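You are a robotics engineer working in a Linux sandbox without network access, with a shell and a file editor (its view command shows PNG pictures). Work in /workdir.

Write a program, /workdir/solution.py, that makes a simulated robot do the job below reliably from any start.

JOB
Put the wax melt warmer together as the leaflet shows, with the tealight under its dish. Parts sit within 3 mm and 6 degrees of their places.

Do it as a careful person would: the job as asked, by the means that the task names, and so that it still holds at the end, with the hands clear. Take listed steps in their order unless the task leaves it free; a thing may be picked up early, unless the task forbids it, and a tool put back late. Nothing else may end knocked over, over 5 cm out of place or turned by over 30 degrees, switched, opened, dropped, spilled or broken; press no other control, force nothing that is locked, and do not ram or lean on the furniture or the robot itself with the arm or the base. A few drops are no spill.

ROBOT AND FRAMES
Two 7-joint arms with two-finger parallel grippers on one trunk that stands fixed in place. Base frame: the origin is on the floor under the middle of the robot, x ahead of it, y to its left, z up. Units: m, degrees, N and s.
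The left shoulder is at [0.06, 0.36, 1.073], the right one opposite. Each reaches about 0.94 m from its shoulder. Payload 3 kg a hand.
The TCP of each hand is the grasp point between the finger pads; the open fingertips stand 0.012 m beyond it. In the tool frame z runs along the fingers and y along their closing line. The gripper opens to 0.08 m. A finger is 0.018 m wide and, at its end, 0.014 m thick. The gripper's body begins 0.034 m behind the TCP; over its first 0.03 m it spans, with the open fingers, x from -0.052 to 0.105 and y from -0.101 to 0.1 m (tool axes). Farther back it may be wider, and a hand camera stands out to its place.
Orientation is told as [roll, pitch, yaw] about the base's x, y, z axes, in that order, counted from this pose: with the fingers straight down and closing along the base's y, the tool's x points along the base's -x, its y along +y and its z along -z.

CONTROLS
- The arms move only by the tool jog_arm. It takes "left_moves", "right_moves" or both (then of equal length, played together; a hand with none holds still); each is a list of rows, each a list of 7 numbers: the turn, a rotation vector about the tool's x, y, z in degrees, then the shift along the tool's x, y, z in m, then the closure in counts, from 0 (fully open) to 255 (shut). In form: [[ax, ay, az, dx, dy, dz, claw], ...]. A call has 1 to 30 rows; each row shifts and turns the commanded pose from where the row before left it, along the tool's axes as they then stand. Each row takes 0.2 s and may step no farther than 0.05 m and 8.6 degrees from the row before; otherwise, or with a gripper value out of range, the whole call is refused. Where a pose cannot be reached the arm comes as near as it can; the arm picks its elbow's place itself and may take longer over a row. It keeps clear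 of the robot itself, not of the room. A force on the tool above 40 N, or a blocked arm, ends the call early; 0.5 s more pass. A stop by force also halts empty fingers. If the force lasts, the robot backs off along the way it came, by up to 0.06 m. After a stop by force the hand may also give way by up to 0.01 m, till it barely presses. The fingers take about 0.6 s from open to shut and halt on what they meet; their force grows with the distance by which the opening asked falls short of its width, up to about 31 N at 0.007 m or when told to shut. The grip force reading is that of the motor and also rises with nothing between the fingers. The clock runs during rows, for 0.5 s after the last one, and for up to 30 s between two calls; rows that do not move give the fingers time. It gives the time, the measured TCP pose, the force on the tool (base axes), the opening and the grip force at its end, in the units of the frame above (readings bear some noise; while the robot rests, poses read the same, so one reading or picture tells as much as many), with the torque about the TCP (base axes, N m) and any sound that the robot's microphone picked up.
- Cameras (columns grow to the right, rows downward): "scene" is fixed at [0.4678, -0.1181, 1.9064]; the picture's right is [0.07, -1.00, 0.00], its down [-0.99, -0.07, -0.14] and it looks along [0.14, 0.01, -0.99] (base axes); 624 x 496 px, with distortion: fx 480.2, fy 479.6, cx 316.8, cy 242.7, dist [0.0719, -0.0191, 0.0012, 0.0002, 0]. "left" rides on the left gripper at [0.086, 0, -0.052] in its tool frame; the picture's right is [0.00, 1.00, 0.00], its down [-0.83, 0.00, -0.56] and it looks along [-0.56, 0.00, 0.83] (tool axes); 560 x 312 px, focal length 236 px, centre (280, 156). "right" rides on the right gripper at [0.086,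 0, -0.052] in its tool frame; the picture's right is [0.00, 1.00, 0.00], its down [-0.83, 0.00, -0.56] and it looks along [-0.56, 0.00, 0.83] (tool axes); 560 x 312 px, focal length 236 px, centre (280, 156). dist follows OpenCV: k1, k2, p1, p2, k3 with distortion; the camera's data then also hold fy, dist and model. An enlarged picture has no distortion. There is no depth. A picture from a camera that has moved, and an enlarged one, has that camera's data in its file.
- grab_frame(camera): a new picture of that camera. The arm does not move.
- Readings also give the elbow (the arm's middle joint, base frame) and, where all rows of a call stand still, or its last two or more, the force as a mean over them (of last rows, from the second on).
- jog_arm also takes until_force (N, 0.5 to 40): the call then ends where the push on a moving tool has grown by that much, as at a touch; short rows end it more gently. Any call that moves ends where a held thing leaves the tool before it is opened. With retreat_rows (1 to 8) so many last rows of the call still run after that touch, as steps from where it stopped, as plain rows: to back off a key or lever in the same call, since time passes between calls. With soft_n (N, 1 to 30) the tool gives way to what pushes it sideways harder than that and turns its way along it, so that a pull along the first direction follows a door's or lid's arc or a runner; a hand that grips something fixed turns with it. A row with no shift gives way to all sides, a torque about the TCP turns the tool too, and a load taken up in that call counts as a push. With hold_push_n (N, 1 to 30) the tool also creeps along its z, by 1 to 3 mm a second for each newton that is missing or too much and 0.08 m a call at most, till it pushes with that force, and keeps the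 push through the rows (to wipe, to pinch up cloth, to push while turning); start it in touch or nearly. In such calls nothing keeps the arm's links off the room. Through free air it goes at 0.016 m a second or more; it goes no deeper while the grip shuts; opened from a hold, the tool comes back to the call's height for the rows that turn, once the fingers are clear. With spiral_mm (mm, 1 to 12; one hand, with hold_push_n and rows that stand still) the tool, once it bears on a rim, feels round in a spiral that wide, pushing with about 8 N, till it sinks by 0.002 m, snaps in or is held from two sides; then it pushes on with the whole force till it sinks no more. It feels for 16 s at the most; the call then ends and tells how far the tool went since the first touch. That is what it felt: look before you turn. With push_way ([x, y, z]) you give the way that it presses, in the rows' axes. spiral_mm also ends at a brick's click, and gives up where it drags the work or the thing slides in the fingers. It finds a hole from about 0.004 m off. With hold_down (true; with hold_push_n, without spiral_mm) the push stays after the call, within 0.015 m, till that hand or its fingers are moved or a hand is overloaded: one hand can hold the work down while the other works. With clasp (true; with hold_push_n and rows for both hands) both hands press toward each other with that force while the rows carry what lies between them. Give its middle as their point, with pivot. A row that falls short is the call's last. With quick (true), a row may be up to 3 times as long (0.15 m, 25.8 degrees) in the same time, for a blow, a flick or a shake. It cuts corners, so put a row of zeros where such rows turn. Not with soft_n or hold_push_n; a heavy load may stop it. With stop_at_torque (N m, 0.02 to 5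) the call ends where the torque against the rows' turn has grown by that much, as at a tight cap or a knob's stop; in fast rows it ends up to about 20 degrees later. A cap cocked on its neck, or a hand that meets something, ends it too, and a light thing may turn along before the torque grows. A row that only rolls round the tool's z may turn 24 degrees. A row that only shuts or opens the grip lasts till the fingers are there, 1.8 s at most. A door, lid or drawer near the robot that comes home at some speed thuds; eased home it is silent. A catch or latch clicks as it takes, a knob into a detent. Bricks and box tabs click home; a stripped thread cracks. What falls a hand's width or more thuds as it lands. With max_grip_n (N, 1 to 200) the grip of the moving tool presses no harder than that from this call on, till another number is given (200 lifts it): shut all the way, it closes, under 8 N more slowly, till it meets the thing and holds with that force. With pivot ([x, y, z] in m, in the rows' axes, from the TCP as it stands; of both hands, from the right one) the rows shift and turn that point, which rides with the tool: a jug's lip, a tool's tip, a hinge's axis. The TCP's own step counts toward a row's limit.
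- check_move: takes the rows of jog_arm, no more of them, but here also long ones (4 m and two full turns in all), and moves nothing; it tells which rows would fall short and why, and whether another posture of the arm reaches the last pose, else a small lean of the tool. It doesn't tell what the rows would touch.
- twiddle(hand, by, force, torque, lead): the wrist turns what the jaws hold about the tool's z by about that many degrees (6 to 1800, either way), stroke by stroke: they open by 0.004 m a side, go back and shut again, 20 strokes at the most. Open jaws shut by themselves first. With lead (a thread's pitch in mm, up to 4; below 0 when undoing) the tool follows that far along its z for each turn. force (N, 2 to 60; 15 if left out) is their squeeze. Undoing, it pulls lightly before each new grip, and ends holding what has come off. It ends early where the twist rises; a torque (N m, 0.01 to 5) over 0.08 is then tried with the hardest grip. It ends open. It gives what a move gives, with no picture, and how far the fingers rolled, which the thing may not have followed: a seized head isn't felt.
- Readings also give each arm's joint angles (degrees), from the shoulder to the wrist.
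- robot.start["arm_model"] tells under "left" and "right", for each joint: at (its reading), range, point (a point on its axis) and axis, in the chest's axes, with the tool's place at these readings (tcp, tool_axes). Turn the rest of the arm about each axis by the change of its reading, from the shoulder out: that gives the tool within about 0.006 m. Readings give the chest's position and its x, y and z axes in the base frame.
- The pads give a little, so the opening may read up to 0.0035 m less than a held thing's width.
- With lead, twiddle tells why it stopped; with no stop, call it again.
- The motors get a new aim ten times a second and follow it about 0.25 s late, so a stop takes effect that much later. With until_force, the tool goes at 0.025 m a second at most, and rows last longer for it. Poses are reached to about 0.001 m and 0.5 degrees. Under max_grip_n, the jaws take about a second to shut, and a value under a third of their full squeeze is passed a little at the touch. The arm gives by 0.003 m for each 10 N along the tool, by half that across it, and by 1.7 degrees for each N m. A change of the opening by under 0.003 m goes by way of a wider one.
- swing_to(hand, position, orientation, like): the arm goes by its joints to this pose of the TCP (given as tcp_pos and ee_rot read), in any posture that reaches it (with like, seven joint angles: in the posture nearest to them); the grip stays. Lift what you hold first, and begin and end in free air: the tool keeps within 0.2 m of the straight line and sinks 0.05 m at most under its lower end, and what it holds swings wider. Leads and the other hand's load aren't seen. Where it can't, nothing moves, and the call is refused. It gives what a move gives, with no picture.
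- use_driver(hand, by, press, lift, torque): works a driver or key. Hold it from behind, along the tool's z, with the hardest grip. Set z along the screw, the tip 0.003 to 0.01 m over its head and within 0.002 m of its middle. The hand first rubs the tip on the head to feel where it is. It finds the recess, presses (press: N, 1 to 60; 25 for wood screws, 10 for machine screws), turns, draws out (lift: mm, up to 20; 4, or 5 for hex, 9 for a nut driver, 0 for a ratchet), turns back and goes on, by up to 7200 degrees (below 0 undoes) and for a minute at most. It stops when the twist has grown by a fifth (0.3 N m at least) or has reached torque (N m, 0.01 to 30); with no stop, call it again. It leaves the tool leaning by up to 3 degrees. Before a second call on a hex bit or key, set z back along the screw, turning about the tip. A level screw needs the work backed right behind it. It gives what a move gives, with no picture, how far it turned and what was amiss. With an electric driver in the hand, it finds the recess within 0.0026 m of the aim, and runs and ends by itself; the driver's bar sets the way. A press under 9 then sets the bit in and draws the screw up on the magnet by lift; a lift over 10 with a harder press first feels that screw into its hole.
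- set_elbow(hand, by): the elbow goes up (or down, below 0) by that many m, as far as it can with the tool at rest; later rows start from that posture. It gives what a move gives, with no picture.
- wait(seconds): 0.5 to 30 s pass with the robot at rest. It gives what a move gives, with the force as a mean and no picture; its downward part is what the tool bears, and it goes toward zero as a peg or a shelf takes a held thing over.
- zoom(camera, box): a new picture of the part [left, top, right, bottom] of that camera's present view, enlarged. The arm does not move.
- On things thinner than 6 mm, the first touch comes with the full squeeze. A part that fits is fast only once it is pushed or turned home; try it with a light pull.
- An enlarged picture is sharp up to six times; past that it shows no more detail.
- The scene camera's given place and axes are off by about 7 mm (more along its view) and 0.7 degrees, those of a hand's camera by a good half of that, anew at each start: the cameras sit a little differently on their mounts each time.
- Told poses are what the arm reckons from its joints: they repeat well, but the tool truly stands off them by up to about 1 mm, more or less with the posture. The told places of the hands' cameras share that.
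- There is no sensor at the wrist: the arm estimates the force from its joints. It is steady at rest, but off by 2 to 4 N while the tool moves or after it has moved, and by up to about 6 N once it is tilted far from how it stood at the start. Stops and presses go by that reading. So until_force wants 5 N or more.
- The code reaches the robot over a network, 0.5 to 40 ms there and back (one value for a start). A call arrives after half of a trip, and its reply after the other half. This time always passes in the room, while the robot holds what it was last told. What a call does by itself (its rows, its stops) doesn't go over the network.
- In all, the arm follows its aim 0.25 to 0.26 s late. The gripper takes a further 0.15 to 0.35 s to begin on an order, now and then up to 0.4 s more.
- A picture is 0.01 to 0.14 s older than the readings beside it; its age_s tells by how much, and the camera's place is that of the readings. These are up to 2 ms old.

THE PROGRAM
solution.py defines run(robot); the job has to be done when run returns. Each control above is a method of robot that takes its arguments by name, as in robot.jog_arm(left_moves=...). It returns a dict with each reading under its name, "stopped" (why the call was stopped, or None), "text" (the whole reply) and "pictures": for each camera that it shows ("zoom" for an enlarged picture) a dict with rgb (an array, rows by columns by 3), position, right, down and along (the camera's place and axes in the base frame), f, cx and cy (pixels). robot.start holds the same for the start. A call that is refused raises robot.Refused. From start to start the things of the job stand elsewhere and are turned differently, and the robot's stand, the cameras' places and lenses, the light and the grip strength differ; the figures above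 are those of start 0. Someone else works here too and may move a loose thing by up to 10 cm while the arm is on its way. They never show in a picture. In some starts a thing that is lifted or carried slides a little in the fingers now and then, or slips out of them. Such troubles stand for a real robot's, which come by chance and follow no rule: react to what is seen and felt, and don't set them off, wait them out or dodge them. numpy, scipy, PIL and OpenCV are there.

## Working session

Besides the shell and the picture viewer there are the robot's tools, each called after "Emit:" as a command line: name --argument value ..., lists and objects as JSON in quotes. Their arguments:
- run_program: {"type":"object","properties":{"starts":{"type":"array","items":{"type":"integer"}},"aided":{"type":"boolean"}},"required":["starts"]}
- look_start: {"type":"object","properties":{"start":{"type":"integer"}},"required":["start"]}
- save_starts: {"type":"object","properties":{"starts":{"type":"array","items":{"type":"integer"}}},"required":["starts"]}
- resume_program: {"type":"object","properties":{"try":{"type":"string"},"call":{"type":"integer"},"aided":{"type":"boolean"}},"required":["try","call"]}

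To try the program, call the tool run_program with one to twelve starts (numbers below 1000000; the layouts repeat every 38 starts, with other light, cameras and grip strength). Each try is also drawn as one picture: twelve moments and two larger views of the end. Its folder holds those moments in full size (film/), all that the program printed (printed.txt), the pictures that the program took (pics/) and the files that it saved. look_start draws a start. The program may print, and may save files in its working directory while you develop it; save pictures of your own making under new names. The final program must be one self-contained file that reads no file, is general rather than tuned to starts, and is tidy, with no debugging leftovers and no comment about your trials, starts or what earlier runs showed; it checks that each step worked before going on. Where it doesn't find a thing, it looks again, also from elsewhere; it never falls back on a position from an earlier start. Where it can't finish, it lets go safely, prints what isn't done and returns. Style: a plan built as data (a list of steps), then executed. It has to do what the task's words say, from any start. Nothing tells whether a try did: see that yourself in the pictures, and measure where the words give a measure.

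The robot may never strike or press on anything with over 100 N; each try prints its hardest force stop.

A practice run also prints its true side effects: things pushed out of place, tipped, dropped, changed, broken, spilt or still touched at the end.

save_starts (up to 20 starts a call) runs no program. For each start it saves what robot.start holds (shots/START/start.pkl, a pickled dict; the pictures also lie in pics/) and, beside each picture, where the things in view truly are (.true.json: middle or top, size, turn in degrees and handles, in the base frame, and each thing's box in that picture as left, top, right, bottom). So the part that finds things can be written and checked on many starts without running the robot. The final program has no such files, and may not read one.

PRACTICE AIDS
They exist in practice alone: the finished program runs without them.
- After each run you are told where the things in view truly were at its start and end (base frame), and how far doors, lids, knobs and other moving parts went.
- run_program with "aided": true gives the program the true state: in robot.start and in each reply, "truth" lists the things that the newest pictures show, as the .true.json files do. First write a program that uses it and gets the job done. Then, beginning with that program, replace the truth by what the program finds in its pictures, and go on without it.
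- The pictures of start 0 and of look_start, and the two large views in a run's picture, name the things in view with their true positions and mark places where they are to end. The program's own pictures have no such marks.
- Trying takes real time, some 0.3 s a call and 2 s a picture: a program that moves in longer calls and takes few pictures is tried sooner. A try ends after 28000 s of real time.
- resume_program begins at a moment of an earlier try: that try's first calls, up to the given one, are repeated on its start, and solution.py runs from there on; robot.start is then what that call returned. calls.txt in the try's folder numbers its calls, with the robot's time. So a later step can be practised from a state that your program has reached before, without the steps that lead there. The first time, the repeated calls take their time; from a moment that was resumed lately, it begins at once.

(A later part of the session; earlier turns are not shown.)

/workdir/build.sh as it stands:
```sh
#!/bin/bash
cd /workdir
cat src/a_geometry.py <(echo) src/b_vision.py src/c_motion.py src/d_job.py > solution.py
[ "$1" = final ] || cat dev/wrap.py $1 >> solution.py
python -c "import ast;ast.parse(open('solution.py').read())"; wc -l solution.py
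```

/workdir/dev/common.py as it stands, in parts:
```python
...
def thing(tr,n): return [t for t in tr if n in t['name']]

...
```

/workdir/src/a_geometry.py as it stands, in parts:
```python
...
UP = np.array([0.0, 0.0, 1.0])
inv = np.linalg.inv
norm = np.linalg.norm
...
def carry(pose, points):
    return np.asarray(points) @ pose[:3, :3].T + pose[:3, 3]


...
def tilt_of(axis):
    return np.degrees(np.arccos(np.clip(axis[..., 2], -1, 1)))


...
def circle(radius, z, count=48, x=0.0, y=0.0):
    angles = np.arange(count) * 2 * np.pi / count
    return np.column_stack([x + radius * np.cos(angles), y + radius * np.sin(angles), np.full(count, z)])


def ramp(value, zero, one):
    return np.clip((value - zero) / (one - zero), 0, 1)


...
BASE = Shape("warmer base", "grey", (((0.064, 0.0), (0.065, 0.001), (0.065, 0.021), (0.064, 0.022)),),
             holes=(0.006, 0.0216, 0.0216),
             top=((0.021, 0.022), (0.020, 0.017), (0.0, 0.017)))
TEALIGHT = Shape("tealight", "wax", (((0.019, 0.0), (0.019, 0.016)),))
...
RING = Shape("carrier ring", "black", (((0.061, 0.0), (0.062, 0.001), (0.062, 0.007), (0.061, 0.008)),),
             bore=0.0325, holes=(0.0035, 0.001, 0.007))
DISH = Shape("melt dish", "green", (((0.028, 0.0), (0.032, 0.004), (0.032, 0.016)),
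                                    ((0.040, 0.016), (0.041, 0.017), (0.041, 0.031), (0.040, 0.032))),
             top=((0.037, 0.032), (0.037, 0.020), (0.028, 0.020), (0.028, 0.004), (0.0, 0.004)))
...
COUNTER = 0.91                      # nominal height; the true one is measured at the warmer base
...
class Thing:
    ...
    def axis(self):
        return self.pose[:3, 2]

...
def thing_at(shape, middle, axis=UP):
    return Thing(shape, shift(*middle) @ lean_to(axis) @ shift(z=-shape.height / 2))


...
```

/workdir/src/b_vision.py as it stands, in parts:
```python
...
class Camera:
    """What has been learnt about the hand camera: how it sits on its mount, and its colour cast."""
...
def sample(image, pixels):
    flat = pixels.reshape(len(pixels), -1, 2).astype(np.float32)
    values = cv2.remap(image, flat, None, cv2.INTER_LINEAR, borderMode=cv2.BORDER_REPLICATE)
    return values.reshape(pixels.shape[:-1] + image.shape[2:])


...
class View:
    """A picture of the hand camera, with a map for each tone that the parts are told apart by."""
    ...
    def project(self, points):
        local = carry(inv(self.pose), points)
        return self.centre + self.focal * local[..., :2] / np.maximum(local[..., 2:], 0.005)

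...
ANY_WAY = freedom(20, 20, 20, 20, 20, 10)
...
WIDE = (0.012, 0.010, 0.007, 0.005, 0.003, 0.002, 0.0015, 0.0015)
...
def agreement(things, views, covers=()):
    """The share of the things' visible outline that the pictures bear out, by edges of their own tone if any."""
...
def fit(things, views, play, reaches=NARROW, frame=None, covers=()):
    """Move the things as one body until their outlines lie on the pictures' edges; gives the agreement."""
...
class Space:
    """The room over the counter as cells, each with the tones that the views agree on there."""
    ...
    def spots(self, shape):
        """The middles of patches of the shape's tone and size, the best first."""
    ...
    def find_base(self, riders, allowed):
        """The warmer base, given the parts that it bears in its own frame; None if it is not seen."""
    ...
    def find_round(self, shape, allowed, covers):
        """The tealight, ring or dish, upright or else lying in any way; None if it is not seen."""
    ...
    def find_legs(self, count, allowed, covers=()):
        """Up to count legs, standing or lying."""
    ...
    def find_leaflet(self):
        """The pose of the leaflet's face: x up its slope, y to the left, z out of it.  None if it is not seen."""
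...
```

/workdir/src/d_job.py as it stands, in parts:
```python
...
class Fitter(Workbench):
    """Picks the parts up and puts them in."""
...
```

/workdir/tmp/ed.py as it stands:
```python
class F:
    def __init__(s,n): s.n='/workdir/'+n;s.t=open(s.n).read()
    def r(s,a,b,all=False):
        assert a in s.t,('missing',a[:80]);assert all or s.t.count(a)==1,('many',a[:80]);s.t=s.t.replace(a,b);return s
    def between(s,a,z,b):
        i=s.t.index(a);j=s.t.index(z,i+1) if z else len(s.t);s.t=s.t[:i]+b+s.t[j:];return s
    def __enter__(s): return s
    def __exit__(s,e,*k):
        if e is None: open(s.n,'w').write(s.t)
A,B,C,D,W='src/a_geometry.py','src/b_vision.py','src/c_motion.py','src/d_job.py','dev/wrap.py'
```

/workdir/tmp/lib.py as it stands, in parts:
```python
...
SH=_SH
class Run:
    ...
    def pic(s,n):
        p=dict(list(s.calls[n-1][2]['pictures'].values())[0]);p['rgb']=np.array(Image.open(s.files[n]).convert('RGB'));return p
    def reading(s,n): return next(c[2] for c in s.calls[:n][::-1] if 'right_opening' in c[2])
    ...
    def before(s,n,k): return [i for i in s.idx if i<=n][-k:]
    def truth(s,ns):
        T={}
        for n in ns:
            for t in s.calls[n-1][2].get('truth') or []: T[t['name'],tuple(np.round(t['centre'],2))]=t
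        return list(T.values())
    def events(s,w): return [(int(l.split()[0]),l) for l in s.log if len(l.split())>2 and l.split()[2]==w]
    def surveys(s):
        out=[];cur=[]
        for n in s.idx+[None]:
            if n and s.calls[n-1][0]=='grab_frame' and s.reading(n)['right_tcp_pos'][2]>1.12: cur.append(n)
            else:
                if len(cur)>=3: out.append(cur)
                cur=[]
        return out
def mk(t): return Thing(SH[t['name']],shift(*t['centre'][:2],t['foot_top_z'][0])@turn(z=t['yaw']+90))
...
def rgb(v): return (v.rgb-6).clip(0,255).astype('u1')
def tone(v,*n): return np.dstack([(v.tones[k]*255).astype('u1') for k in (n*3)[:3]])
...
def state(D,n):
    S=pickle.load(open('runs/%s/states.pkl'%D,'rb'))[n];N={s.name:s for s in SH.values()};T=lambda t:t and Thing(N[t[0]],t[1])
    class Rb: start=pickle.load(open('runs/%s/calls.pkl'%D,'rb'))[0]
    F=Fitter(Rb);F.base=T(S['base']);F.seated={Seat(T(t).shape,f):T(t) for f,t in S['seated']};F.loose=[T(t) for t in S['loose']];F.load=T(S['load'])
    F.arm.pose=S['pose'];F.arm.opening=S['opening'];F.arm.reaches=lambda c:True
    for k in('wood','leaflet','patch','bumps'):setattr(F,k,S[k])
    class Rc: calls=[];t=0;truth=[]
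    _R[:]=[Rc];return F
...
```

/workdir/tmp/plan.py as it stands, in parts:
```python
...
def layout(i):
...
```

```bash
cd /workdir && cat > tmp/bright.py <<'EOF'
from lib import *
from multiprocessing import Pool
def job(a):
    D,level=a;r=Run(D);ns=r.idx[:5];T=r.truth(ns);t=[t for t in T if 'tea' in t['name']][0];c=np.r_[t['centre'][:2],0]
    g=level/np.median([np.median(sample(v.rgb[...,1],v.project(c+circle(.04,.92))))-6 for v in map(r.view,ns)])
    if level==0: g=1
    cam=Camera();cam.offset=r.cam.offset
    def view(n):
        p=r.pic(n);p['rgb']=(p['rgb']*g).clip(0,255).astype('u1');return View(p,cam,r.reading(n)['right_opening'])
    V=list(map(view,ns));S=Space(V);F=Fitter.__new__(Fitter);F.leaflet=S.find_leaflet();bad=[]
    if F.leaflet is None: return level,D[5:],['leaflet']
    def chk(p,nm,tol=.006):
        if p is None or min(norm(p.middle-q['centre']) for q in T if SH.get(q['name']) is p.shape)>tol or tilt_of(p.axis)>20: bad.append(nm+('?' if p else '-'))
    b=S.find_base([],F.before_leaflet);chk(b,'base');th=[b] if b else []
    for sh in(DISH,RING,TEALIGHT):
        p=S.find_round(sh,F.before_leaflet,th);chk(p,sh.name[-4:],.008);th+=[p] if p else []
    L=S.find_legs(3,F.before_leaflet,th);[chk(p,'leg',.012) for p in (L+[None]*3)[:3]]
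    W=list(map(view,r.before(r.events('examine')[0][0],2)));q=mk(t);fit([q],W,ANY_WAY,WIDE)
    if min(agreement([q],[v]) for v in W)<.4 or norm(q.middle-mk(t).middle)>.002: bad.append('exam')
    return level,D[5:],bad
if __name__=='__main__':
    L=list({D.split('start')[1]:D for D in sorted(glob.glob('runs/02[34]*'))}.values())[::2]
    with Pool(2) as pool: R=pool.map(job,[('runs/024_start153',0)]+[(D,l) for l in map(int,sys.argv[1:]) for D in L])
    P(len(L),[(l,D[-3:],b) for l,D,b in R if b])
EOF
export OMP_NUM_THREADS=1; python tmp/bright.py 242 255; cat > tmp/e.py <<'EOF'
from ed import *
with F(B) as f:
    f.between("        low, high = np.percentile(light","        brass = ramp",'''        burnt = ramp(self.rgb, 254, 259)
        if self.camera.cast is None:
            sound = burnt.max(2) == 0
            self.camera.cast = np.median(colour[sound & (light > np.percentile(light[sound], 70))], 0)
        red, yellow = np.moveaxis(colour - self.camera.cast, 2, 0)
        red = red - burnt[..., 0] * np.minimum(red, 0)
        light = light / np.percentile(light, 80)
        wax = ramp(yellow + red, 0.045, 0.10) * ramp(red, 0.12, 0.07) * ramp(light, 0.45, 0.65)
''')
    f.r('"wax": ramp(yellow + red, 0.045, 0.10) * ramp(red, 0.12, 0.07) * ramp(light, 0.45, 0.65),','"wax": np.maximum(wax, 0.45 * burnt[..., 1]),')
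    f.r('''            score = fit([thing], self.views, ANY_WAY, WIDE, covers=covers)
''','''            score = fit([thing], self.views, ANY_WAY, WIDE, covers=covers) + 0.1 * thing.axis[2]
''')
    f.r('''                best, best_score = thing, score
            if best_score > 0.7:''','''                best, best_score = thing, score
            if best_score > 0.8:''')
EOF
python tmp/e.py && ./build.sh && python tmp/bright.py 242 255
```

```text
12 [(0, '153', ['ight?']), (242, '130', ['ight-']), (242, '137', ['ight?']), (242, '139', ['ight?']), (242, '141', ['ight?']), (242, '143', ['ight?']), (242, '147', ['ight-']), (242, '149', ['ight?']), (242, '151', ['ight?']), (242, '153', ['ight?']), (242, '155', ['exam']), (242, '166', ['ight?']), (255, '130', ['ight?']), (255, '137', ['ight?', 'exam']), (255, '139', ['ight?']), (255, '141', ['ight?']), (255, '143', ['ight?']), (255, '145', ['ight?']), (255, '147', ['ight?']), (255, '149', ['ight?']), (255, '151', ['base-', 'ight?']), (255, '153', ['ight?']), (255, '155', ['ight?', 'exam']), (255, '166', ['ight?'])]
1632 solution.py
12 [(242, '155', ['exam']), (255, '145', ['ight?', 'exam']), (255, '151', ['ight?']), (255, '155', ['exam'])]
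```

```bash
cd /workdir && cat > tmp/e.py <<'EOF'
from ed import *
with F(B) as f:
    f.r('''                "shade": -4''','''                "tin": ramp(np.maximum(red, yellow), 0.0, -0.02) * ramp(light, 0.5, 0.7),
                "shade": -4''')
    f.r('''    def spots(self, shape):
        """The middles of patches of the shape's tone and size, the best first."""''','''    def spots(self, shape, tone=None):
        """The middles of patches of the shape's size and tone, the best first."""''')
    f.r("self.tone(shape.tone)])","self.tone(tone or shape.tone)])")
    f.r('''        best, best_score = None, 0.4
        for spot, axis in [*product(spots, [UP]), *product(spots[:2], leaning)]:
            thing = thing_at(shape, spot - axis * shape.height / 2 * (shape is TEALIGHT), axis)
''','''        guesses = [*product(spots, [UP]), *product(spots[:2], leaning)]
        if shape is TEALIGHT:       # its tone is that of its top; tipped over, it may show only its cup
            cups = islice(filter(allowed, islice(self.spots(shape, "tin"), 12)), 3)
            guesses = [(spot - axis * shape.height / 2, axis) for spot, axis in guesses] + [*product(cups, leaning)]
        best, best_score = None, 0.4
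        for spot, axis in guesses:
            thing = thing_at(shape, spot, axis)
''')
    f.r('''            score[abs(self.ZS - COUNTER - BASE.height / 2) > 0.004] = 0
''','''            score[abs(self.ZS - COUNTER - BASE.height / 2) > 0.004] = 0
        if shape is TEALIGHT:
            score[self.ZS > COUNTER + 0.06] = 0
''')
with F(D) as f:
    f.r("return (out > 0.008) |","return (out > 0.012) |")
EOF
python tmp/e.py && ./build.sh && cat > tmp/x.py <<'EOF'
from lib import *
for D,n in [('022_start135',101),('022_start135',141),('022_start136',97),('022_start136',140)]:
    r=Run(D);F=state(D,n);ns=[s for s in r.surveys() if s[-1]<n][-1];V=[r.view(m) for m in ns]
    t=[t for t in r.truth(ns) if 'tea' in t['name']][0];c=np.array(t['centre'])
    S=Space(V);f=lambda tn:[(*(s*1e3).round().astype(int).tolist(),round(carry(inv(F.leaflet),s)[2]*1e3)) for s in islice(S.spots(TEALIGHT,tn),6)]
    P(len(V),c*1e3,f(None),'TIN',f('tin'));t0=time.time();p=S.find_round(TEALIGHT,F.before_leaflet,[F.base]);P('  ',p and (p.middle*1e3,p.axis,agreement([p],V,[F.base])),time.time()-t0)
EOF
python tmp/x.py; cat > tmp/x2.py <<'EOF'
from lib import *
import plan
O=[]
for i in range(38):
    F=plan.layout(i)
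    if F.leaflet is not None: O+=[(round(carry(inv(F.leaflet),t.middle)[2]*1e3),t.shape.name[-4:]) for t in F.things]
P(sorted(O)[:8])
EOF
python tmp/x2.py
```

```text
1639 solution.py
9 [ 721. -324.  929.] [(937, -330, 964, -1), (907, -216, 954, 11), (970, -327, 944, -39)] TIN [(553, -645, 924, 347), (550, -594, 929, 347), (712, -324, 944, 187), (547, -561, 944, 354), (541, -528, 954, 361), (562, -681, 914, 338)]
   (array([ 719.3, -323.2,  929.7]), array([ 0.4, -0.9,  0. ]), np.float64(0.7719298245614035)) 11.892340421676636
9 [ 721. -324.  929.] [(937, -330, 964, -1), (907, -216, 954, 11), (970, -327, 944, -39)] TIN [(538, -606, 969, 378), (553, -651, 919, 345), (712, -324, 944, 187), (541, -573, 954, 365), (541, -531, 949, 359), (535, -498, 964, 368)]
   (array([ 719.5, -323.5,  929.8]), array([ 0.4, -0.9,  0. ]), np.float64(0.7714285714285715)) 16.99959087371826
9 [ 790. -236.  930.] [(1006, -231, 964, 0), (994, -117, 954, 9), (1039, -231, 949, -37)] TIN [(784, -237, 934, 181), (559, -654, 914, 357), (553, -591, 934, 374), (547, -558, 949, 387), (1126, -669, 929, -136), (1159, 93, 949, -133)]
   (array([ 790.1, -236.2,  929.5]), array([0.7, 0.1, 0.7]), np.float64(0.824)) 1.312100887298584
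9 [ 790. -236.  930.] [(1006, -234, 964, -1), (994, -117, 954, 9), (1039, -231, 949, -37)] TIN [(784, -237, 934, 181), (547, -627, 949, 385), (547, -582, 944, 384), (1120, -666, 934, -129), (547, -546, 944, 385), (559, -663, 914, 357)]
   (array([ 789.8, -236.3,  929.6]), array([0.7, 0.2, 0.7]), np.float64(0.8110236220472441)) 1.329042673110962
[]
```

```bash
cd /workdir && cat build.sh && wc -l src/*.py dev/*.py && cat src/a_geometry.py src/b_vision.py
```

```text
#!/bin/bash
cd /workdir
cat src/a_geometry.py <(echo) src/b_vision.py src/c_motion.py src/d_job.py > solution.py
[ "$1" = final ] || cat dev/wrap.py $1 >> solution.py
python -c "import ast;ast.parse(open('solution.py').read())"; wc -l solution.py
  208 src/a_geometry.py
  492 src/b_vision.py
  351 src/c_motion.py
  480 src/d_job.py
   54 dev/common.py
   21 dev/drop.py
   21 dev/e1.py
   27 dev/e2.py
   31 dev/e3.py
   12 dev/e4.py
  107 dev/wrap.py
 1804 total
"""Assemble the wax melt warmer: tealight, three legs, carrier ring, melt dish.

The right hand does the work.  Its camera is calibrated on the finger pads and the parts, and every
part is located by fitting its outline to pictures from several sides.  PLAN, at the end of the file,
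lists the leaflet's steps; each is repeated until the pictures show the part in its place.

Poses are 4 x 4 matrices in the robot's base frame; lengths are in m.
"""
from collections import Counter
from dataclasses import dataclass
from functools import cached_property
from itertools import chain, islice, product

import cv2
import numpy as np
from scipy.spatial import cKDTree
from scipy.spatial.transform import Rotation

# ---------------------------------------------------------------------------------------- geometry

UP = np.array([0.0, 0.0, 1.0])
inv = np.linalg.inv
norm = np.linalg.norm


def shift(x=0.0, y=0.0, z=0.0):
    pose = np.eye(4)
    pose[:3, 3] = x, y, z
    return pose


def turn(x=0.0, y=0.0, z=0.0):
    """The turn by a rotation vector in degrees."""
    pose = np.eye(4)
    pose[:3, :3] = cv2.Rodrigues(np.radians([x, y, z]))[0]
    return pose


def turn_of(pose):
    return Rotation.from_matrix(pose[:3, :3]).as_rotvec(degrees=True)


def carry(pose, points):
    return np.asarray(points) @ pose[:3, :3].T + pose[:3, 3]


def unit(vectors):
    return vectors / np.maximum(norm(vectors, axis=-1, keepdims=True), 1e-12)


def heading(vector):
    return np.degrees(np.arctan2(vector[..., 1], vector[..., 0]))


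def wrap(angle, period=360.0):
    return (angle + period / 2) % period - period / 2


def tilt_of(axis):
    return np.degrees(np.arccos(np.clip(axis[..., 2], -1, 1)))


def lean_to(axis):
    """The shortest turn that takes z to the axis."""
    return turn(z=heading(axis)) @ turn(y=tilt_of(axis)) @ turn(z=-heading(axis))


def circle(radius, z, count=48, x=0.0, y=0.0):
    angles = np.arange(count) * 2 * np.pi / count
    return np.column_stack([x + radius * np.cos(angles), y + radius * np.sin(angles), np.full(count, z)])


def ramp(value, zero, one):
    return np.clip((value - zero) / (one - zero), 0, 1)


# ------------------------------------------------------------------------------------------- parts

@dataclass(frozen=True)
class Shape:
    """A turned part.  Its frame has the origin in the middle of its foot and z along its axis."""
    name: str
    tone: str
    sections: tuple         # convex pieces, each a run of (radius, z)
    bore: float = 0.0       # radius of the opening right through its middle
    holes: tuple = ()       # the three holes on the leg circle: (radius, lower z, upper z)
    top: tuple = ()         # the upper face as a run of (radius, z), where it is not flat

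    @cached_property
    def radius(self):
        return max(r for section in self.sections for r, _ in section)

    @cached_property
    def height(self):
        return self.sections[-1][-1][1]

    @cached_property
    def skin(self):
        """Points all over its surface."""
        corners = [(self.bore, 0.0), *sum(self.sections, ()), *(self.top or [(self.bore, self.height)])]
        profile = [point for a, b in zip(corners, corners[1:])
                   for point in np.linspace(a, b, 2 + int(norm(np.subtract(a, b)) / 0.006))[1:]]
        return np.vstack([circle(r, z, max(8, int(r * 1100))) for r, z in profile])


BASE = Shape("warmer base", "grey", (((0.064, 0.0), (0.065, 0.001), (0.065, 0.021), (0.064, 0.022)),),
             holes=(0.006, 0.0216, 0.0216),
             top=((0.021, 0.022), (0.020, 0.017), (0.0, 0.017)))
TEALIGHT = Shape("tealight", "wax", (((0.019, 0.0), (0.019, 0.016)),))
LEG = Shape("brass leg", "brass", (((0.004, 0.0), (0.005, 0.001), (0.005, 0.086)),
                                   ((0.003, 0.086), (0.003, 0.096), (0.0015, 0.1))))
RING = Shape("carrier ring", "black", (((0.061, 0.0), (0.062, 0.001), (0.062, 0.007), (0.061, 0.008)),),
             bore=0.0325, holes=(0.0035, 0.001, 0.007))
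DISH = Shape("melt dish", "green", (((0.028, 0.0), (0.032, 0.004), (0.032, 0.016)),
                                    ((0.040, 0.016), (0.041, 0.017), (0.041, 0.031), (0.040, 0.032))),
             top=((0.037, 0.032), (0.037, 0.020), (0.028, 0.020), (0.028, 0.004), (0.0, 0.004)))

LEG_CIRCLE = circle(0.05, 0.0, 3)
WAX = (0.0187, 0.015, 0.016)        # radius, the wax's height and that of the rim round it
RACK_HEIGHT = 0.026
COUNTER = 0.91                      # nominal height; the true one is measured at the warmer base

# The leaflet leans back on its stand.  On its face, (up the slope, to the left) count from the middle
# of its lower edge; the printed dishes and ring are the marks that it is found by.
LEAFLET_SIZE = (0.30, 0.42)
LEAFLET_SLOPE = 62.0
LEAFLET_MARKS = (("green", 0.069, -0.126, 0.024), ("black", 0.069, -0.126, 0.044),
                 ("green", 0.113, 0.025, 0.014), ("green", 0.093, 0.152, 0.008))


@dataclass(eq=False)
class Thing:
    shape: Shape
    pose: np.ndarray

    @property
    def axis(self):
        return self.pose[:3, 2]

    @property
    def middle(self):
        return carry(self.pose, UP * self.shape.height / 2)

    @property
    def skin(self):
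        return carry(self.pose, self.shape.skin)

    @property
    def level_pose(self):
        """Its pose, spun about its axis so that y is level."""
        return shift(*self.pose[:3, 3]) @ turn(z=heading(self.axis)) @ turn(y=tilt_of(self.axis))

    def distance(self, points):
        """How far the points are outside the cylinder that encloses it."""
        local = carry(inv(self.pose), points)
        half = self.shape.height / 2
        return np.hypot(np.maximum(np.hypot(local[..., 0], local[..., 1]) - self.shape.radius, 0),
                        np.maximum(abs(local[..., 2] - half) - half, 0))

    def hides(self, eye, points, margin=0.001):
        """Which of the points lie behind it or in it, seen from the eye."""
        eye = carry(inv(self.pose), eye)
        rays = carry(inv(self.pose), points) - eye + 1e-9
        faces = np.array([[-margin], [self.shape.height + margin]])
        enter, leave = np.sort(np.clip((faces - eye[2]) / rays[:, 2], 0, 1), 0)
        nearest = np.clip(-rays[:, :2] @ eye[:2] / (rays[:, :2] ** 2).sum(1), enter, leave)
        radii = norm(eye[:2] + np.stack([enter, leave, nearest])[..., None] * rays[:, :2], axis=2)
        return (leave > enter) & (radii[2] < self.shape.radius + margin) & (radii.max(0) > self.shape.bore - margin)


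def thing_at(shape, middle, axis=UP):
    return Thing(shape, shift(*middle) @ lean_to(axis) @ shift(z=-shape.height / 2))


def flipped(thing):
    return thing_at(thing.shape, thing.middle, -thing.axis)


# ---------------------------------------------------------------------------------------- the hand

FINGERS_DOWN = np.diag([-1.0, 1.0, -1.0, 1.0])
CAMERA_MOUNT = shift(0.0863, 0.0, -0.0511) @ turn(y=-34.2) @ turn(z=90)
FULL_OPENING = 0.08
PAD_MIDDLE = 0.003                  # along the tool's z
PAD_HALF = 0.009

# Rounded boxes in the tool frame: middle, half sizes, rounding.  A finger's y counts from its pad's face.
FINGER_BOXES = np.array([[0.0, 0.007, 0.003, 0.007, 0.005, 0.007, 0.002],
                         [0.0, 0.0135, -0.011, 0.008, 0.0045, 0.004, 0.002],
                         [0.0, 0.0185, -0.025, 0.0085, 0.0065, 0.008, 0.002]])
BODY_BOXES = np.array([[0.0, 0.0, -0.067, 0.015, 0.097, 0.027, 0.006],
                       [-0.038, 0.0, -0.065, 0.015, 0.045, 0.020, 0.0],
                       [0.0945, 0.0, -0.0665, 0.0, 0.006, 0.0, 0.021],
                       [0.05, 0.0, -0.086, 0.03, 0.008, 0.015, 0.0],
                       [0.0, 0.0, -0.19, 0.02, 0.03, 0.06, 0.035]])

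# Straight edges of a pad as the camera sees them, y from the pad's face, running round the pad.
PAD_EDGES = np.array([[[0.0073, 0.0015, 0.0110], [0.0073, 0.0075, 0.0110]],
                      [[0.0087, 0.0096, 0.0080], [0.0087, 0.0096, -0.0040]],
                      [[0.0065, 0.0078, -0.0060], [-0.0055, 0.0078, -0.0060]],
                      [[-0.0084, 0.0070, -0.0054], [-0.0084, 0.0020, -0.0054]]])


def finger_boxes(opening):
    one = FINGER_BOXES + [0, opening / 2, 0, 0, 0, 0, 0]
    return np.vstack([one, one * [1, -1, 1, 1, 1, 1, 1]])


# ---------------------------------------------------------------------------------------- pictures

class Camera:
    """What has been learnt about the hand camera: how it sits on its mount, and its colour cast."""

    def __init__(self):
        self.offset = np.zeros(6)
        self.cast = None

    @property
    def correction(self):
        return small_motion(self.offset)


def small_motion(vector):
    """The pose for a shift (m) and a rotation vector (radians)."""
    return shift(*vector[:3]) @ turn(*np.degrees(vector[3:]))


def sample(image, pixels):
    flat = pixels.reshape(len(pixels), -1, 2).astype(np.float32)
    values = cv2.remap(image, flat, None, cv2.INTER_LINEAR, borderMode=cv2.BORDER_REPLICATE)
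    return values.reshape(pixels.shape[:-1] + image.shape[2:])


def depth_inside(polygon, pixels):
    """How far the pixels lie inside a convex polygon; negative outside."""
    normals = outward_normals(polygon)
    return ((polygon * normals).sum(1) - pixels @ normals.T).min(1)


def outward_normals(polygon):
    normals = unit((np.roll(polygon, -1, 0) - polygon)[:, ::-1] * [1, -1])
    return normals * np.sign(((polygon - polygon.mean(0)) * normals).sum())


def hull_order(pixels):
    return cv2.convexHull(pixels.astype(np.float32), returnPoints=False)[:, 0]


class View:
    """A picture of the hand camera, with a map for each tone that the parts are told apart by."""

    def __init__(self, picture, camera, opening, held=None):
        self.camera, self.opening, self.held = camera, opening, held
        self.told = shift(*picture["position"])
        self.told[:3, :3] = np.column_stack([picture["right"], picture["down"], picture["along"]])
        self.focal = float(picture["f"])
        self.centre = np.array([picture["cx"], picture["cy"]]) - 0.5
        self.rgb = cv2.GaussianBlur(np.asarray(picture["rgb"], np.float32), (0, 0), 0.7) + 6
        self.tones = self.read_tones()
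        self.greenness = 3 * (self.rgb[..., 1:2] - self.rgb[..., :1] / np.exp(camera.cast[0]))

    def read_tones(self):
        logs = np.log(self.rgb)
        colour = logs[..., :2] - logs[..., 1:]
        light = self.rgb.mean(2)
        burnt = ramp(self.rgb, 254, 259)
        if self.camera.cast is None:
            sound = burnt.max(2) == 0
            self.camera.cast = np.median(colour[sound & (light > np.percentile(light[sound], 70))], 0)
        red, yellow = np.moveaxis(colour - self.camera.cast, 2, 0)
        red = red - burnt[..., 0] * np.minimum(red, 0)
        light = light / np.percentile(light, 80)
        wax = ramp(yellow + red, 0.045, 0.10) * ramp(red, 0.12, 0.07) * ramp(light, 0.45, 0.65)
        brass = ramp(yellow - 1.3 * red, 0.10, 0.26) * ramp(red, -0.02, 0.04)
        plain = ramp(yellow, 0.16, 0.06) * ramp(red - yellow, -0.20, -0.10)
        return {"brass": brass,
                "wood": ramp(red, 0.08, 0.15) * ramp(yellow, 0.10, 0.20) * (1 - brass),
                "green": ramp(red, -0.06, -0.14) * ramp(yellow - red, 0.08, 0.16),
                "black": ramp(light, 0.42, 0.28) * plain,
                "dark": ramp(light, 0.90, 0.25) * plain,
                "grey": ramp(light, 0.92, 0.76) * ramp(light, 0.30, 0.42) * plain,
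                "wax": np.maximum(wax, 0.45 * burnt[..., 1]),
                "tin": ramp(np.maximum(red, yellow), 0.0, -0.02) * ramp(light, 0.5, 0.7),
                "shade": -4 * np.log(light)}

    @property
    def pose(self):
        return self.told @ self.camera.correction

    @property
    def tool(self):
        return self.told @ inv(CAMERA_MOUNT)

    def project(self, points):
        local = carry(inv(self.pose), points)
        return self.centre + self.focal * local[..., :2] / np.maximum(local[..., 2:], 0.005)

    def rays(self, pixels):
        return np.column_stack([(pixels - self.centre) / self.focal, np.ones(len(pixels))]) @ self.pose[:3, :3].T

    @cached_property
    def clear(self):
        """1 where the picture shows the room; 0 on the fingers and along its border."""
        mask = np.zeros(self.rgb.shape[:2], np.float32)
        mask[3:-3, 3:-3] = 1
        signs = np.array(list(product((-1, 1), repeat=3)))
        for box in finger_boxes(self.opening):
            corners = self.project(carry(self.tool, box[:3] + signs * (box[3:6] + box[6] + 0.001)))
            cv2.fillConvexPoly(mask, corners[hull_order(corners)].round().astype(np.int32), 0)
        return mask

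    def shows(self, points, covers=(), owner=None):
        """Which of the owner's points are hidden neither by the hand and its load nor by the covering things."""
        shown = sample(self.clear, self.project(points)) > 0.5
        for cover in (*covers, self.held):
            if cover is not None and cover is not owner:
                shown &= ~cover.hides(self.pose[:3, 3], points)
        return shown


# ----------------------------------------------------------------------------------- outline fitting

def trace(view, points):
    """Points on the outline of a convex point set, denser where it bends; their outward normals; that outline."""
    pixels = view.project(points)
    order = hull_order(pixels)
    points, polygon = points[order], pixels[order]
    normals = outward_normals(polygon)
    lengths = norm(np.roll(polygon, -1, 0) - polygon, axis=1)
    lengths += np.minimum(10 * norm(np.roll(normals, -1, 0) - np.roll(normals, 1, 0), axis=1), 3 * lengths)
    ends = np.cumsum(lengths)
    count = int(np.clip(ends[-1] / 6, 8, 160))
    along = (np.arange(count) + 0.5) * ends[-1] / count
    side = np.searchsorted(ends, along)
    share = ((ends[side] - along) / lengths[side])[:, None]
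    return share * points[side] + (1 - share) * np.roll(points, -1, 0)[side], normals[side], polygon


def trace_union(view, pieces):
    traces = [trace(view, piece) for piece in pieces]
    for points, normals, own in traces:
        keep = np.ones(len(points), bool)
        for *_, polygon in traces:
            if polygon is not own:
                keep &= depth_inside(polygon, view.project(points)) < -1
        yield points[keep], normals[keep]


def trace_opening(view, pose, radius, low, high, x=0.0, y=0.0):
    """The outline of what can be seen through a round opening."""
    traces = [trace(view, carry(pose, circle(radius, z, 48, x, y))) for z in {low, high}]
< truncated lines 370-444 >
...mes):
    """Robustly weighted misses, and how they change with a small motion in each of the frames."""
    rows = rows[np.isfinite(rows[:, 6])]
    miss, size = rows[:, 6], rows[:, 7]
    spread = np.maximum(reach / 3, 0.7 * size)
    weight = 1 / (1 + (miss / spread) ** 2) / np.hypot(size, 0.0005)
    slopes = []
    for frame in frames:
        planes = rows[:, 3:6] @ frame[:3, :3]
        slopes.append(np.hstack([planes, np.cross(carry(inv(frame), rows[:, :3]), planes)]) * weight[:, None])
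    return miss * weight, *slopes


def freedom(x, y, z, about_x, about_y, about_z):
    """How far a fit may be expected to move a thing, in mm and degrees."""
    return np.r_[np.array([x, y, z]) / 1000, np.radians([about_x, about_y, about_z])]


ANY_WAY = freedom(20, 20, 20, 20, 20, 10)
LEVEL = freedom(20, 20, 3, 0.005, 0.005, 10)
SLIDING = freedom(1, 1, 0.01, 0.005, 0.005, 0.2)
SETTLING = freedom(0.7, 0.7, 2, 0.7, 0.7, 2)
HELD_FAST = freedom(0.15, 1, 0.15, 0.5, 0.4, 5)
HELD_LOWER = freedom(0.3, 1, 3, 0.7, 0.7, 5)
HELD_LOOSELY = freedom(0.4, 1, 3, 1, 3, 5)
MOUNT_PLAY = freedom(4, 4, 8, 0.4, 0.4, 0.4)
WIDE = (0.012, 0.010, 0.007, 0.005, 0.003, 0.002, 0.0015, 0.0015)
NARROW = WIDE[3:]


def agreement(things, views, covers=()):
    """The share of the things' visible outline that the pictures bear out, by edges of their own tone if any."""
    rows = []
    for thing, view in product(things, views):
        edges = outline(thing, view)
        own = [edge for edge in edges if edge[2] not in (None, "shade")]
        rows.append(match_edges(view, own or edges, 0.0015, covers, thing))
    *_, miss, size = np.vstack(rows).T
    return np.sum(abs(miss) < np.maximum(0.001, size)) / max(len(miss), 20)


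def match_thing(thing, view, reach, covers):
    rows = match_edges(view, outline(thing, view), reach, covers, thing)
    if thing.shape is LEG:          # so thin that its width in a picture must not count as a sign of its distance
        across = unit(np.cross(thing.axis, view.pose[:3, 3] - thing.middle))
        share = rows[:, 3:6] @ across
        rows[abs(share) > 0.98, 3:6] = np.outer(share[abs(share) > 0.98], across)
    return rows


def fit(things, views, play, reaches=NARROW, frame=None, covers=()):
    """Move the things as one body until their outlines lie on the pictures' edges; gives the agreement."""
    frame = shift(*things[0].middle) if frame is None else frame
    local = [inv(frame) @ thing.pose for thing in things]
    total = np.zeros(6)
    for reach in reaches:
        matrix, vector = np.diag(play ** -2), total * play ** -2
        for view, thing in product(views, things):
            miss, slope = equations(match_thing(thing, view, reach, covers), reach, frame)
            matrix, vector = matrix + slope.T @ slope, vector + slope.T @ miss
        step = -np.linalg.solve(matrix, vector)
        total, frame = total + step, frame @ small_motion(step)
        for thing, pose in zip(things, local):
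            thing.pose = frame @ pose
    return agreement(things, views, covers)


def find_pads(camera, views):
    """A first calibration: shift the camera on its mount to where all the pictures show the dark pads."""
    camera.offset, view = np.zeros(6), views[0]
    shade = np.min([view.tones["shade"] for view in views], 0)
    points, normals, _ = map(np.vstack, zip(*pad_outline(view)))
    shifts = np.mgrid[-12:13, -12:13, -22:23].reshape(3, -1).T / 1000
    pixels = view.project(points - (shifts @ view.pose[:3, :3].T)[:, None])
    contrast = sample(shade, pixels - 2 * normals) - sample(shade, pixels + 2 * normals)
    camera.offset[:3] = shifts[np.clip(contrast, -1, 3).sum(1).argmax()]
    calibrate(camera, views, reaches=NARROW[1:])


def calibrate(camera, pad_views, sightings=(), reaches=NARROW):
    """Fit the camera's mount to the open pads and to things, each given with its views from several sides."""
    for reach in reaches:
        size = 6 + 6 * len(sightings)
        matrix = np.diag(np.r_[MOUNT_PLAY, np.tile(LEVEL, len(sightings))] ** -2)
        vector = np.r_[camera.offset * MOUNT_PLAY ** -2, np.zeros(size - 6)]
        for view in pad_views:
            close = min(reach, 0.003)
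            miss, slope = equations(match_edges(view, pad_outline(view), close, None), close, view.pose)
            matrix[:6, :6] += slope.T @ slope
            vector[:6] -= slope.T @ miss
        for index, (thing, views) in enumerate(sightings, 1):
            columns = np.r_[0:6, 6 * index:6 * index + 6]
            for view in views:
                rows = match_edges(view, outline(thing, view), reach)
                miss, by_camera, by_thing = equations(rows, reach, view.pose, shift(*thing.middle))
                slope = np.hstack([-by_camera, by_thing])
                matrix[np.ix_(columns, columns)] += slope.T @ slope
                vector[columns] += slope.T @ miss
        steps = -np.linalg.solve(matrix, vector).reshape(-1, 6)
        camera.offset = camera.offset + steps[0]
        for (thing, _), step in zip(sightings, steps[1:]):
            thing.pose = shift(*thing.middle) @ small_motion(step) @ shift(*-thing.middle) @ thing.pose


def turn_to_holes(thing, views, covers=(), span=60.0):
    """Turn the base or the ring about its axis, by up to the span, to where the pictures show its three holes."""
    radius, _, height = thing.shape.holes
    angles = np.linspace(-span, span, 121)
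    patch = np.mgrid[-8:9, -8:9, 0:1].reshape(3, -1).T * radius / 4.5
    inside = norm(patch, axis=1) < radius + 0.0005
    patches = LEG_CIRCLE[:, None] + patch + UP * (height + 0.0004)
    points = np.array([carry(thing.pose @ turn(z=angle), patches) for angle in angles])
    score = np.zeros(len(angles))
    for view in views:
        shade = sample(view.tones["shade"], view.project(points))
        darker = shade - np.median(shade[..., ~inside], -1, keepdims=True)
        odd = np.clip(abs(darker) if thing.shape.bore else darker, 0, 1.2)
        shown = view.shows(points.mean(2).reshape(-1, 3), covers, thing).reshape(-1, 3)
        score += (shown * (odd[..., inside].mean(-1) - odd[..., ~inside].mean(-1))).sum(1)
    thing.pose = thing.pose @ turn(z=angles[(score - 0.15 * np.minimum(abs(angles) / 2, 1)).argmax()])


# ----------------------------------------------------------------------------------------- searching

class Space:
    """The room over the counter as cells, each with the tones that the views agree on there."""
    CELL = 0.003
    XS = np.arange(0.40, 1.16, CELL)
    YS = np.arange(-0.72, 0.28, CELL)
    ZS = COUNTER + np.arange(0.004, 0.125, 0.005)

    def __init__(self, views):
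        self.views = views
        self.seen = [self.spread(view, self.uncovered(view)) > 127 for view in views]
        self.count = np.sum(self.seen, 0, dtype=np.uint8)

    @staticmethod
    def uncovered(view):
        rows, columns = view.clear.shape
        pixels = np.stack(np.meshgrid(np.arange(0, columns, 4), np.arange(0, rows, 4)), -1) + 1.5
        shown = view.shows(view.pose[:3, 3] + view.rays(pixels.reshape(-1, 2))).reshape(pixels.shape[:2])
        return cv2.resize(shown.astype(np.float32), (columns, rows))

    def spread(self, view, image):
        """An image's values (0 to 1, as bytes) at all cells, indexed [z, x, y]."""
        lens = np.array([[view.focal, 0, view.centre[0]], [0, view.focal, view.centre[1]], [0, 0, 1]])
        to_pixels = lens @ inv(view.pose)[:3]
        image = (255 * image).astype(np.uint8)
        return np.stack([cv2.warpPerspective(
            image, to_pixels @ [[0, self.CELL, self.XS[0]], [self.CELL, 0, self.YS[0]], [0, 0, z], [0, 0, 1]],
            (len(self.YS), len(self.XS)), flags=cv2.INTER_LINEAR | cv2.WARP_INVERSE_MAP) for z in self.ZS])

    def tone(self, name):
        total = np.zeros(self.count.shape, np.float32)
        for view, seen in zip(self.views, self.seen):
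            total += self.spread(view, view.tones[name]) * seen
        return total / 255 / np.maximum(self.count, 2.5).astype(np.float32)

    def points(self, cells):
        return np.stack([self.XS[cells[1]], self.YS[cells[2]], self.ZS[cells[0]]], -1)

    def spots(self, shape, tone=None):
        """The middles of patches of the shape's size and tone, the best first."""
        half = int((shape.radius + 0.016) / self.CELL)
        radii = np.hypot(*np.mgrid[-half:half + 1, -half:half + 1]) * self.CELL
        body = (radii <= shape.radius) & (radii >= shape.radius - 0.024)
        around = ~body & (radii <= half * self.CELL)
        kernel = (body / body.sum() - around / around.sum()).astype(np.float32)
        score = np.stack([cv2.filter2D(layer ** 2, -1, kernel) for layer in self.tone(tone or shape.tone)])
        if shape is BASE:
            score[abs(self.ZS - COUNTER - BASE.height / 2) > 0.004] = 0
        if shape is TEALIGHT:
            score[self.ZS > COUNTER + 0.06] = 0
        while score.max() > 0.12:
            cell = np.unravel_index(score.argmax(), score.shape)
            yield self.points(cell)
            score[:, max(cell[1] - half, 0):cell[1] + half, max(cell[2] - half, 0):cell[2] + half] = 0

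    def find_base(self, riders, allowed):
        """The warmer base, given the parts that it bears in its own frame; None if it is not seen."""
        telling = [BASE] + [rider.shape for rider in riders if rider.shape is RING]
        spots = [islice(filter(allowed, islice(self.spots(shape), 12)), 4) for shape in telling[::-1]]
        best, best_score = None, 0.4
        for spot, aside in product(chain(*spots), [np.zeros(3), *circle(0.014, 0.0, 6)]):
            base = Thing(BASE, shift(*(spot + aside)[:2], COUNTER))
            for reaches in (WIDE, NARROW):
                covers = [Thing(rider.shape, base.pose @ rider.pose) for rider in riders]
                turn_to_holes(base, self.views, covers)
                score = fit([base], self.views, LEVEL, reaches, covers=covers)
            if score > best_score and abs(base.pose[2, 3] - COUNTER) < 0.008:
                best, best_score = base, score
            if best_score > 0.7:
                break
        return best

    def find_round(self, shape, allowed, covers):
        """The tealight, ring or dish, upright or else lying in any way; None if it is not seen."""
        spots = list(islice(filter(allowed, islice(self.spots(shape), 12)), 4))
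        leaning = [(turn(z=way) @ turn(y=tilt))[:3, 2] for tilt, step in ((180, 360), (25, 60), (55, 45), (90, 30))
                   for way in range(0, 360, step)]
        guesses = [*product(spots, [UP]), *product(spots[:2], leaning)]
        if shape is TEALIGHT:       # its tone is that of its top; tipped over, it may show only its cup
            cups = islice(filter(allowed, islice(self.spots(shape, "tin"), 12)), 3)
            guesses = [(spot - axis * shape.height / 2, axis) for spot, axis in guesses] + [*product(cups, leaning)]
        best, best_score = None, 0.4
        for spot, axis in guesses:
            thing = thing_at(shape, spot, axis)
            score = fit([thing], self.views, ANY_WAY, WIDE, covers=covers) + 0.1 * thing.axis[2]
            if score > best_score and allowed(thing.middle) and thing.skin[:, 2].min() > COUNTER - 0.008:
                best, best_score = thing, score
            if best_score > 0.8:
                break
        return best

    def find_legs(self, count, allowed, covers=()):
        """Up to count legs, standing or lying."""
        brass = self.tone("brass")
        cloud, weights = self.points(np.nonzero(brass > 0.6)), brass[brass > 0.6] ** 6
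        left = allowed(cloud)
        random = np.random.default_rng(0)
        found = []
        for _ in range(count + 3):
            cloud, weights = cloud[left], weights[left]
            if len(cloud) < 15:
                break
            starts, ends = random.choice(cloud, (2, 300), p=weights / weights.sum())
            ends[:60, :2] = starts[:60, :2]
            offsets = cloud - (starts + ends)[:, None] / 2
            along = (offsets * unit(ends - starts)[:, None]).sum(2)
            near = ((offsets ** 2).sum(2) - along ** 2 < 0.006 ** 2) & (abs(along) < 0.06)
            left = ~near[(near @ weights).argmax()]
            rod = cloud[~left]
            axis = np.linalg.svd(rod - rod.mean(0), full_matrices=False)[2][0]
            axis = axis if axis[2] > 0 else -axis
            along = (rod - rod.mean(0)) @ axis
            tries = [thing_at(LEG, rod.mean(0) + axis * middle, axis)
                     for middle in (along.max() - LEG.height / 2, along.min() + LEG.height / 2)]
            if tilt_of(axis) < 20:
                tries.append(Thing(LEG, shift(*rod.mean(0)[:2], COUNTER + 0.005)))
            scores = [fit([leg], self.views, ANY_WAY, WIDE, covers=covers) for leg in tries]
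            score, leg = max(scores), tries[int(np.argmax(scores))]
            if score > 0.45 and all(other.distance(leg.middle) > 0.003 for _, other in found):
                found.append((score, leg))
                left &= leg.distance(cloud) > 0.006
        return [leg for _, leg in sorted(found, key=lambda pair: -pair[0])[:count]]

    def find_wood(self):
        """Points on the leg rack, which is broad and tall, and on the low bars of the ring's rest."""
        wood, brass = self.tone("wood"), self.tone("brass")
        rack = cv2.morphologyEx(((wood[4] + brass[4] > 0.8) & (wood[4] > 0.2)).astype(np.uint8),
                                cv2.MORPH_CLOSE, np.ones((7, 7), np.uint8))
        rack = cv2.morphologyEx(rack, cv2.MORPH_OPEN, cv2.getStructuringElement(cv2.MORPH_ELLIPSE, (9, 9)))
        bars = (wood[2] > 0.25) & (wood[2] + brass[2] + self.tone("black")[2] > 0.8)
        layers = [(rack, RACK_HEIGHT), (rack, 0.019), (bars | rack, 0.014), (bars | rack, 0.006)]
        return np.vstack([np.column_stack([self.XS[i], self.YS[j], np.full(len(i), COUNTER + height)])
                          for mask, height in layers for i, j in [np.nonzero(mask)]])

    def find_leaflet(self):
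        """The pose of the leaflet's face: x up its slope, y to the left, z out of it.  None if it is not seen."""
        tones = {name: self.tone(name) for name in ("green", "black")}
        best, best_score = None, 0.45
        for yaw in range(-30, 31, 2):
            face = turn(z=yaw) @ turn(y=-LEAFLET_SLOPE)
            score = 0
            for name, up, left, radius in LEAFLET_MARKS:
                for x, y, z in carry(face, circle(radius, 0.0, 8, up, left)):
                    layer = tones[name][abs(self.ZS - COUNTER - z).argmin()]
                    score = score + np.roll(layer, (-round(x / self.CELL), -round(y / self.CELL)), (0, 1))
            score = score / (8 * len(LEAFLET_MARKS))
            if score.max() > best_score:
                i, j = np.unravel_index(score.argmax(), score.shape)
                best, best_score = shift(self.XS[i], self.YS[j], COUNTER) @ face, score.max()
        return best
```

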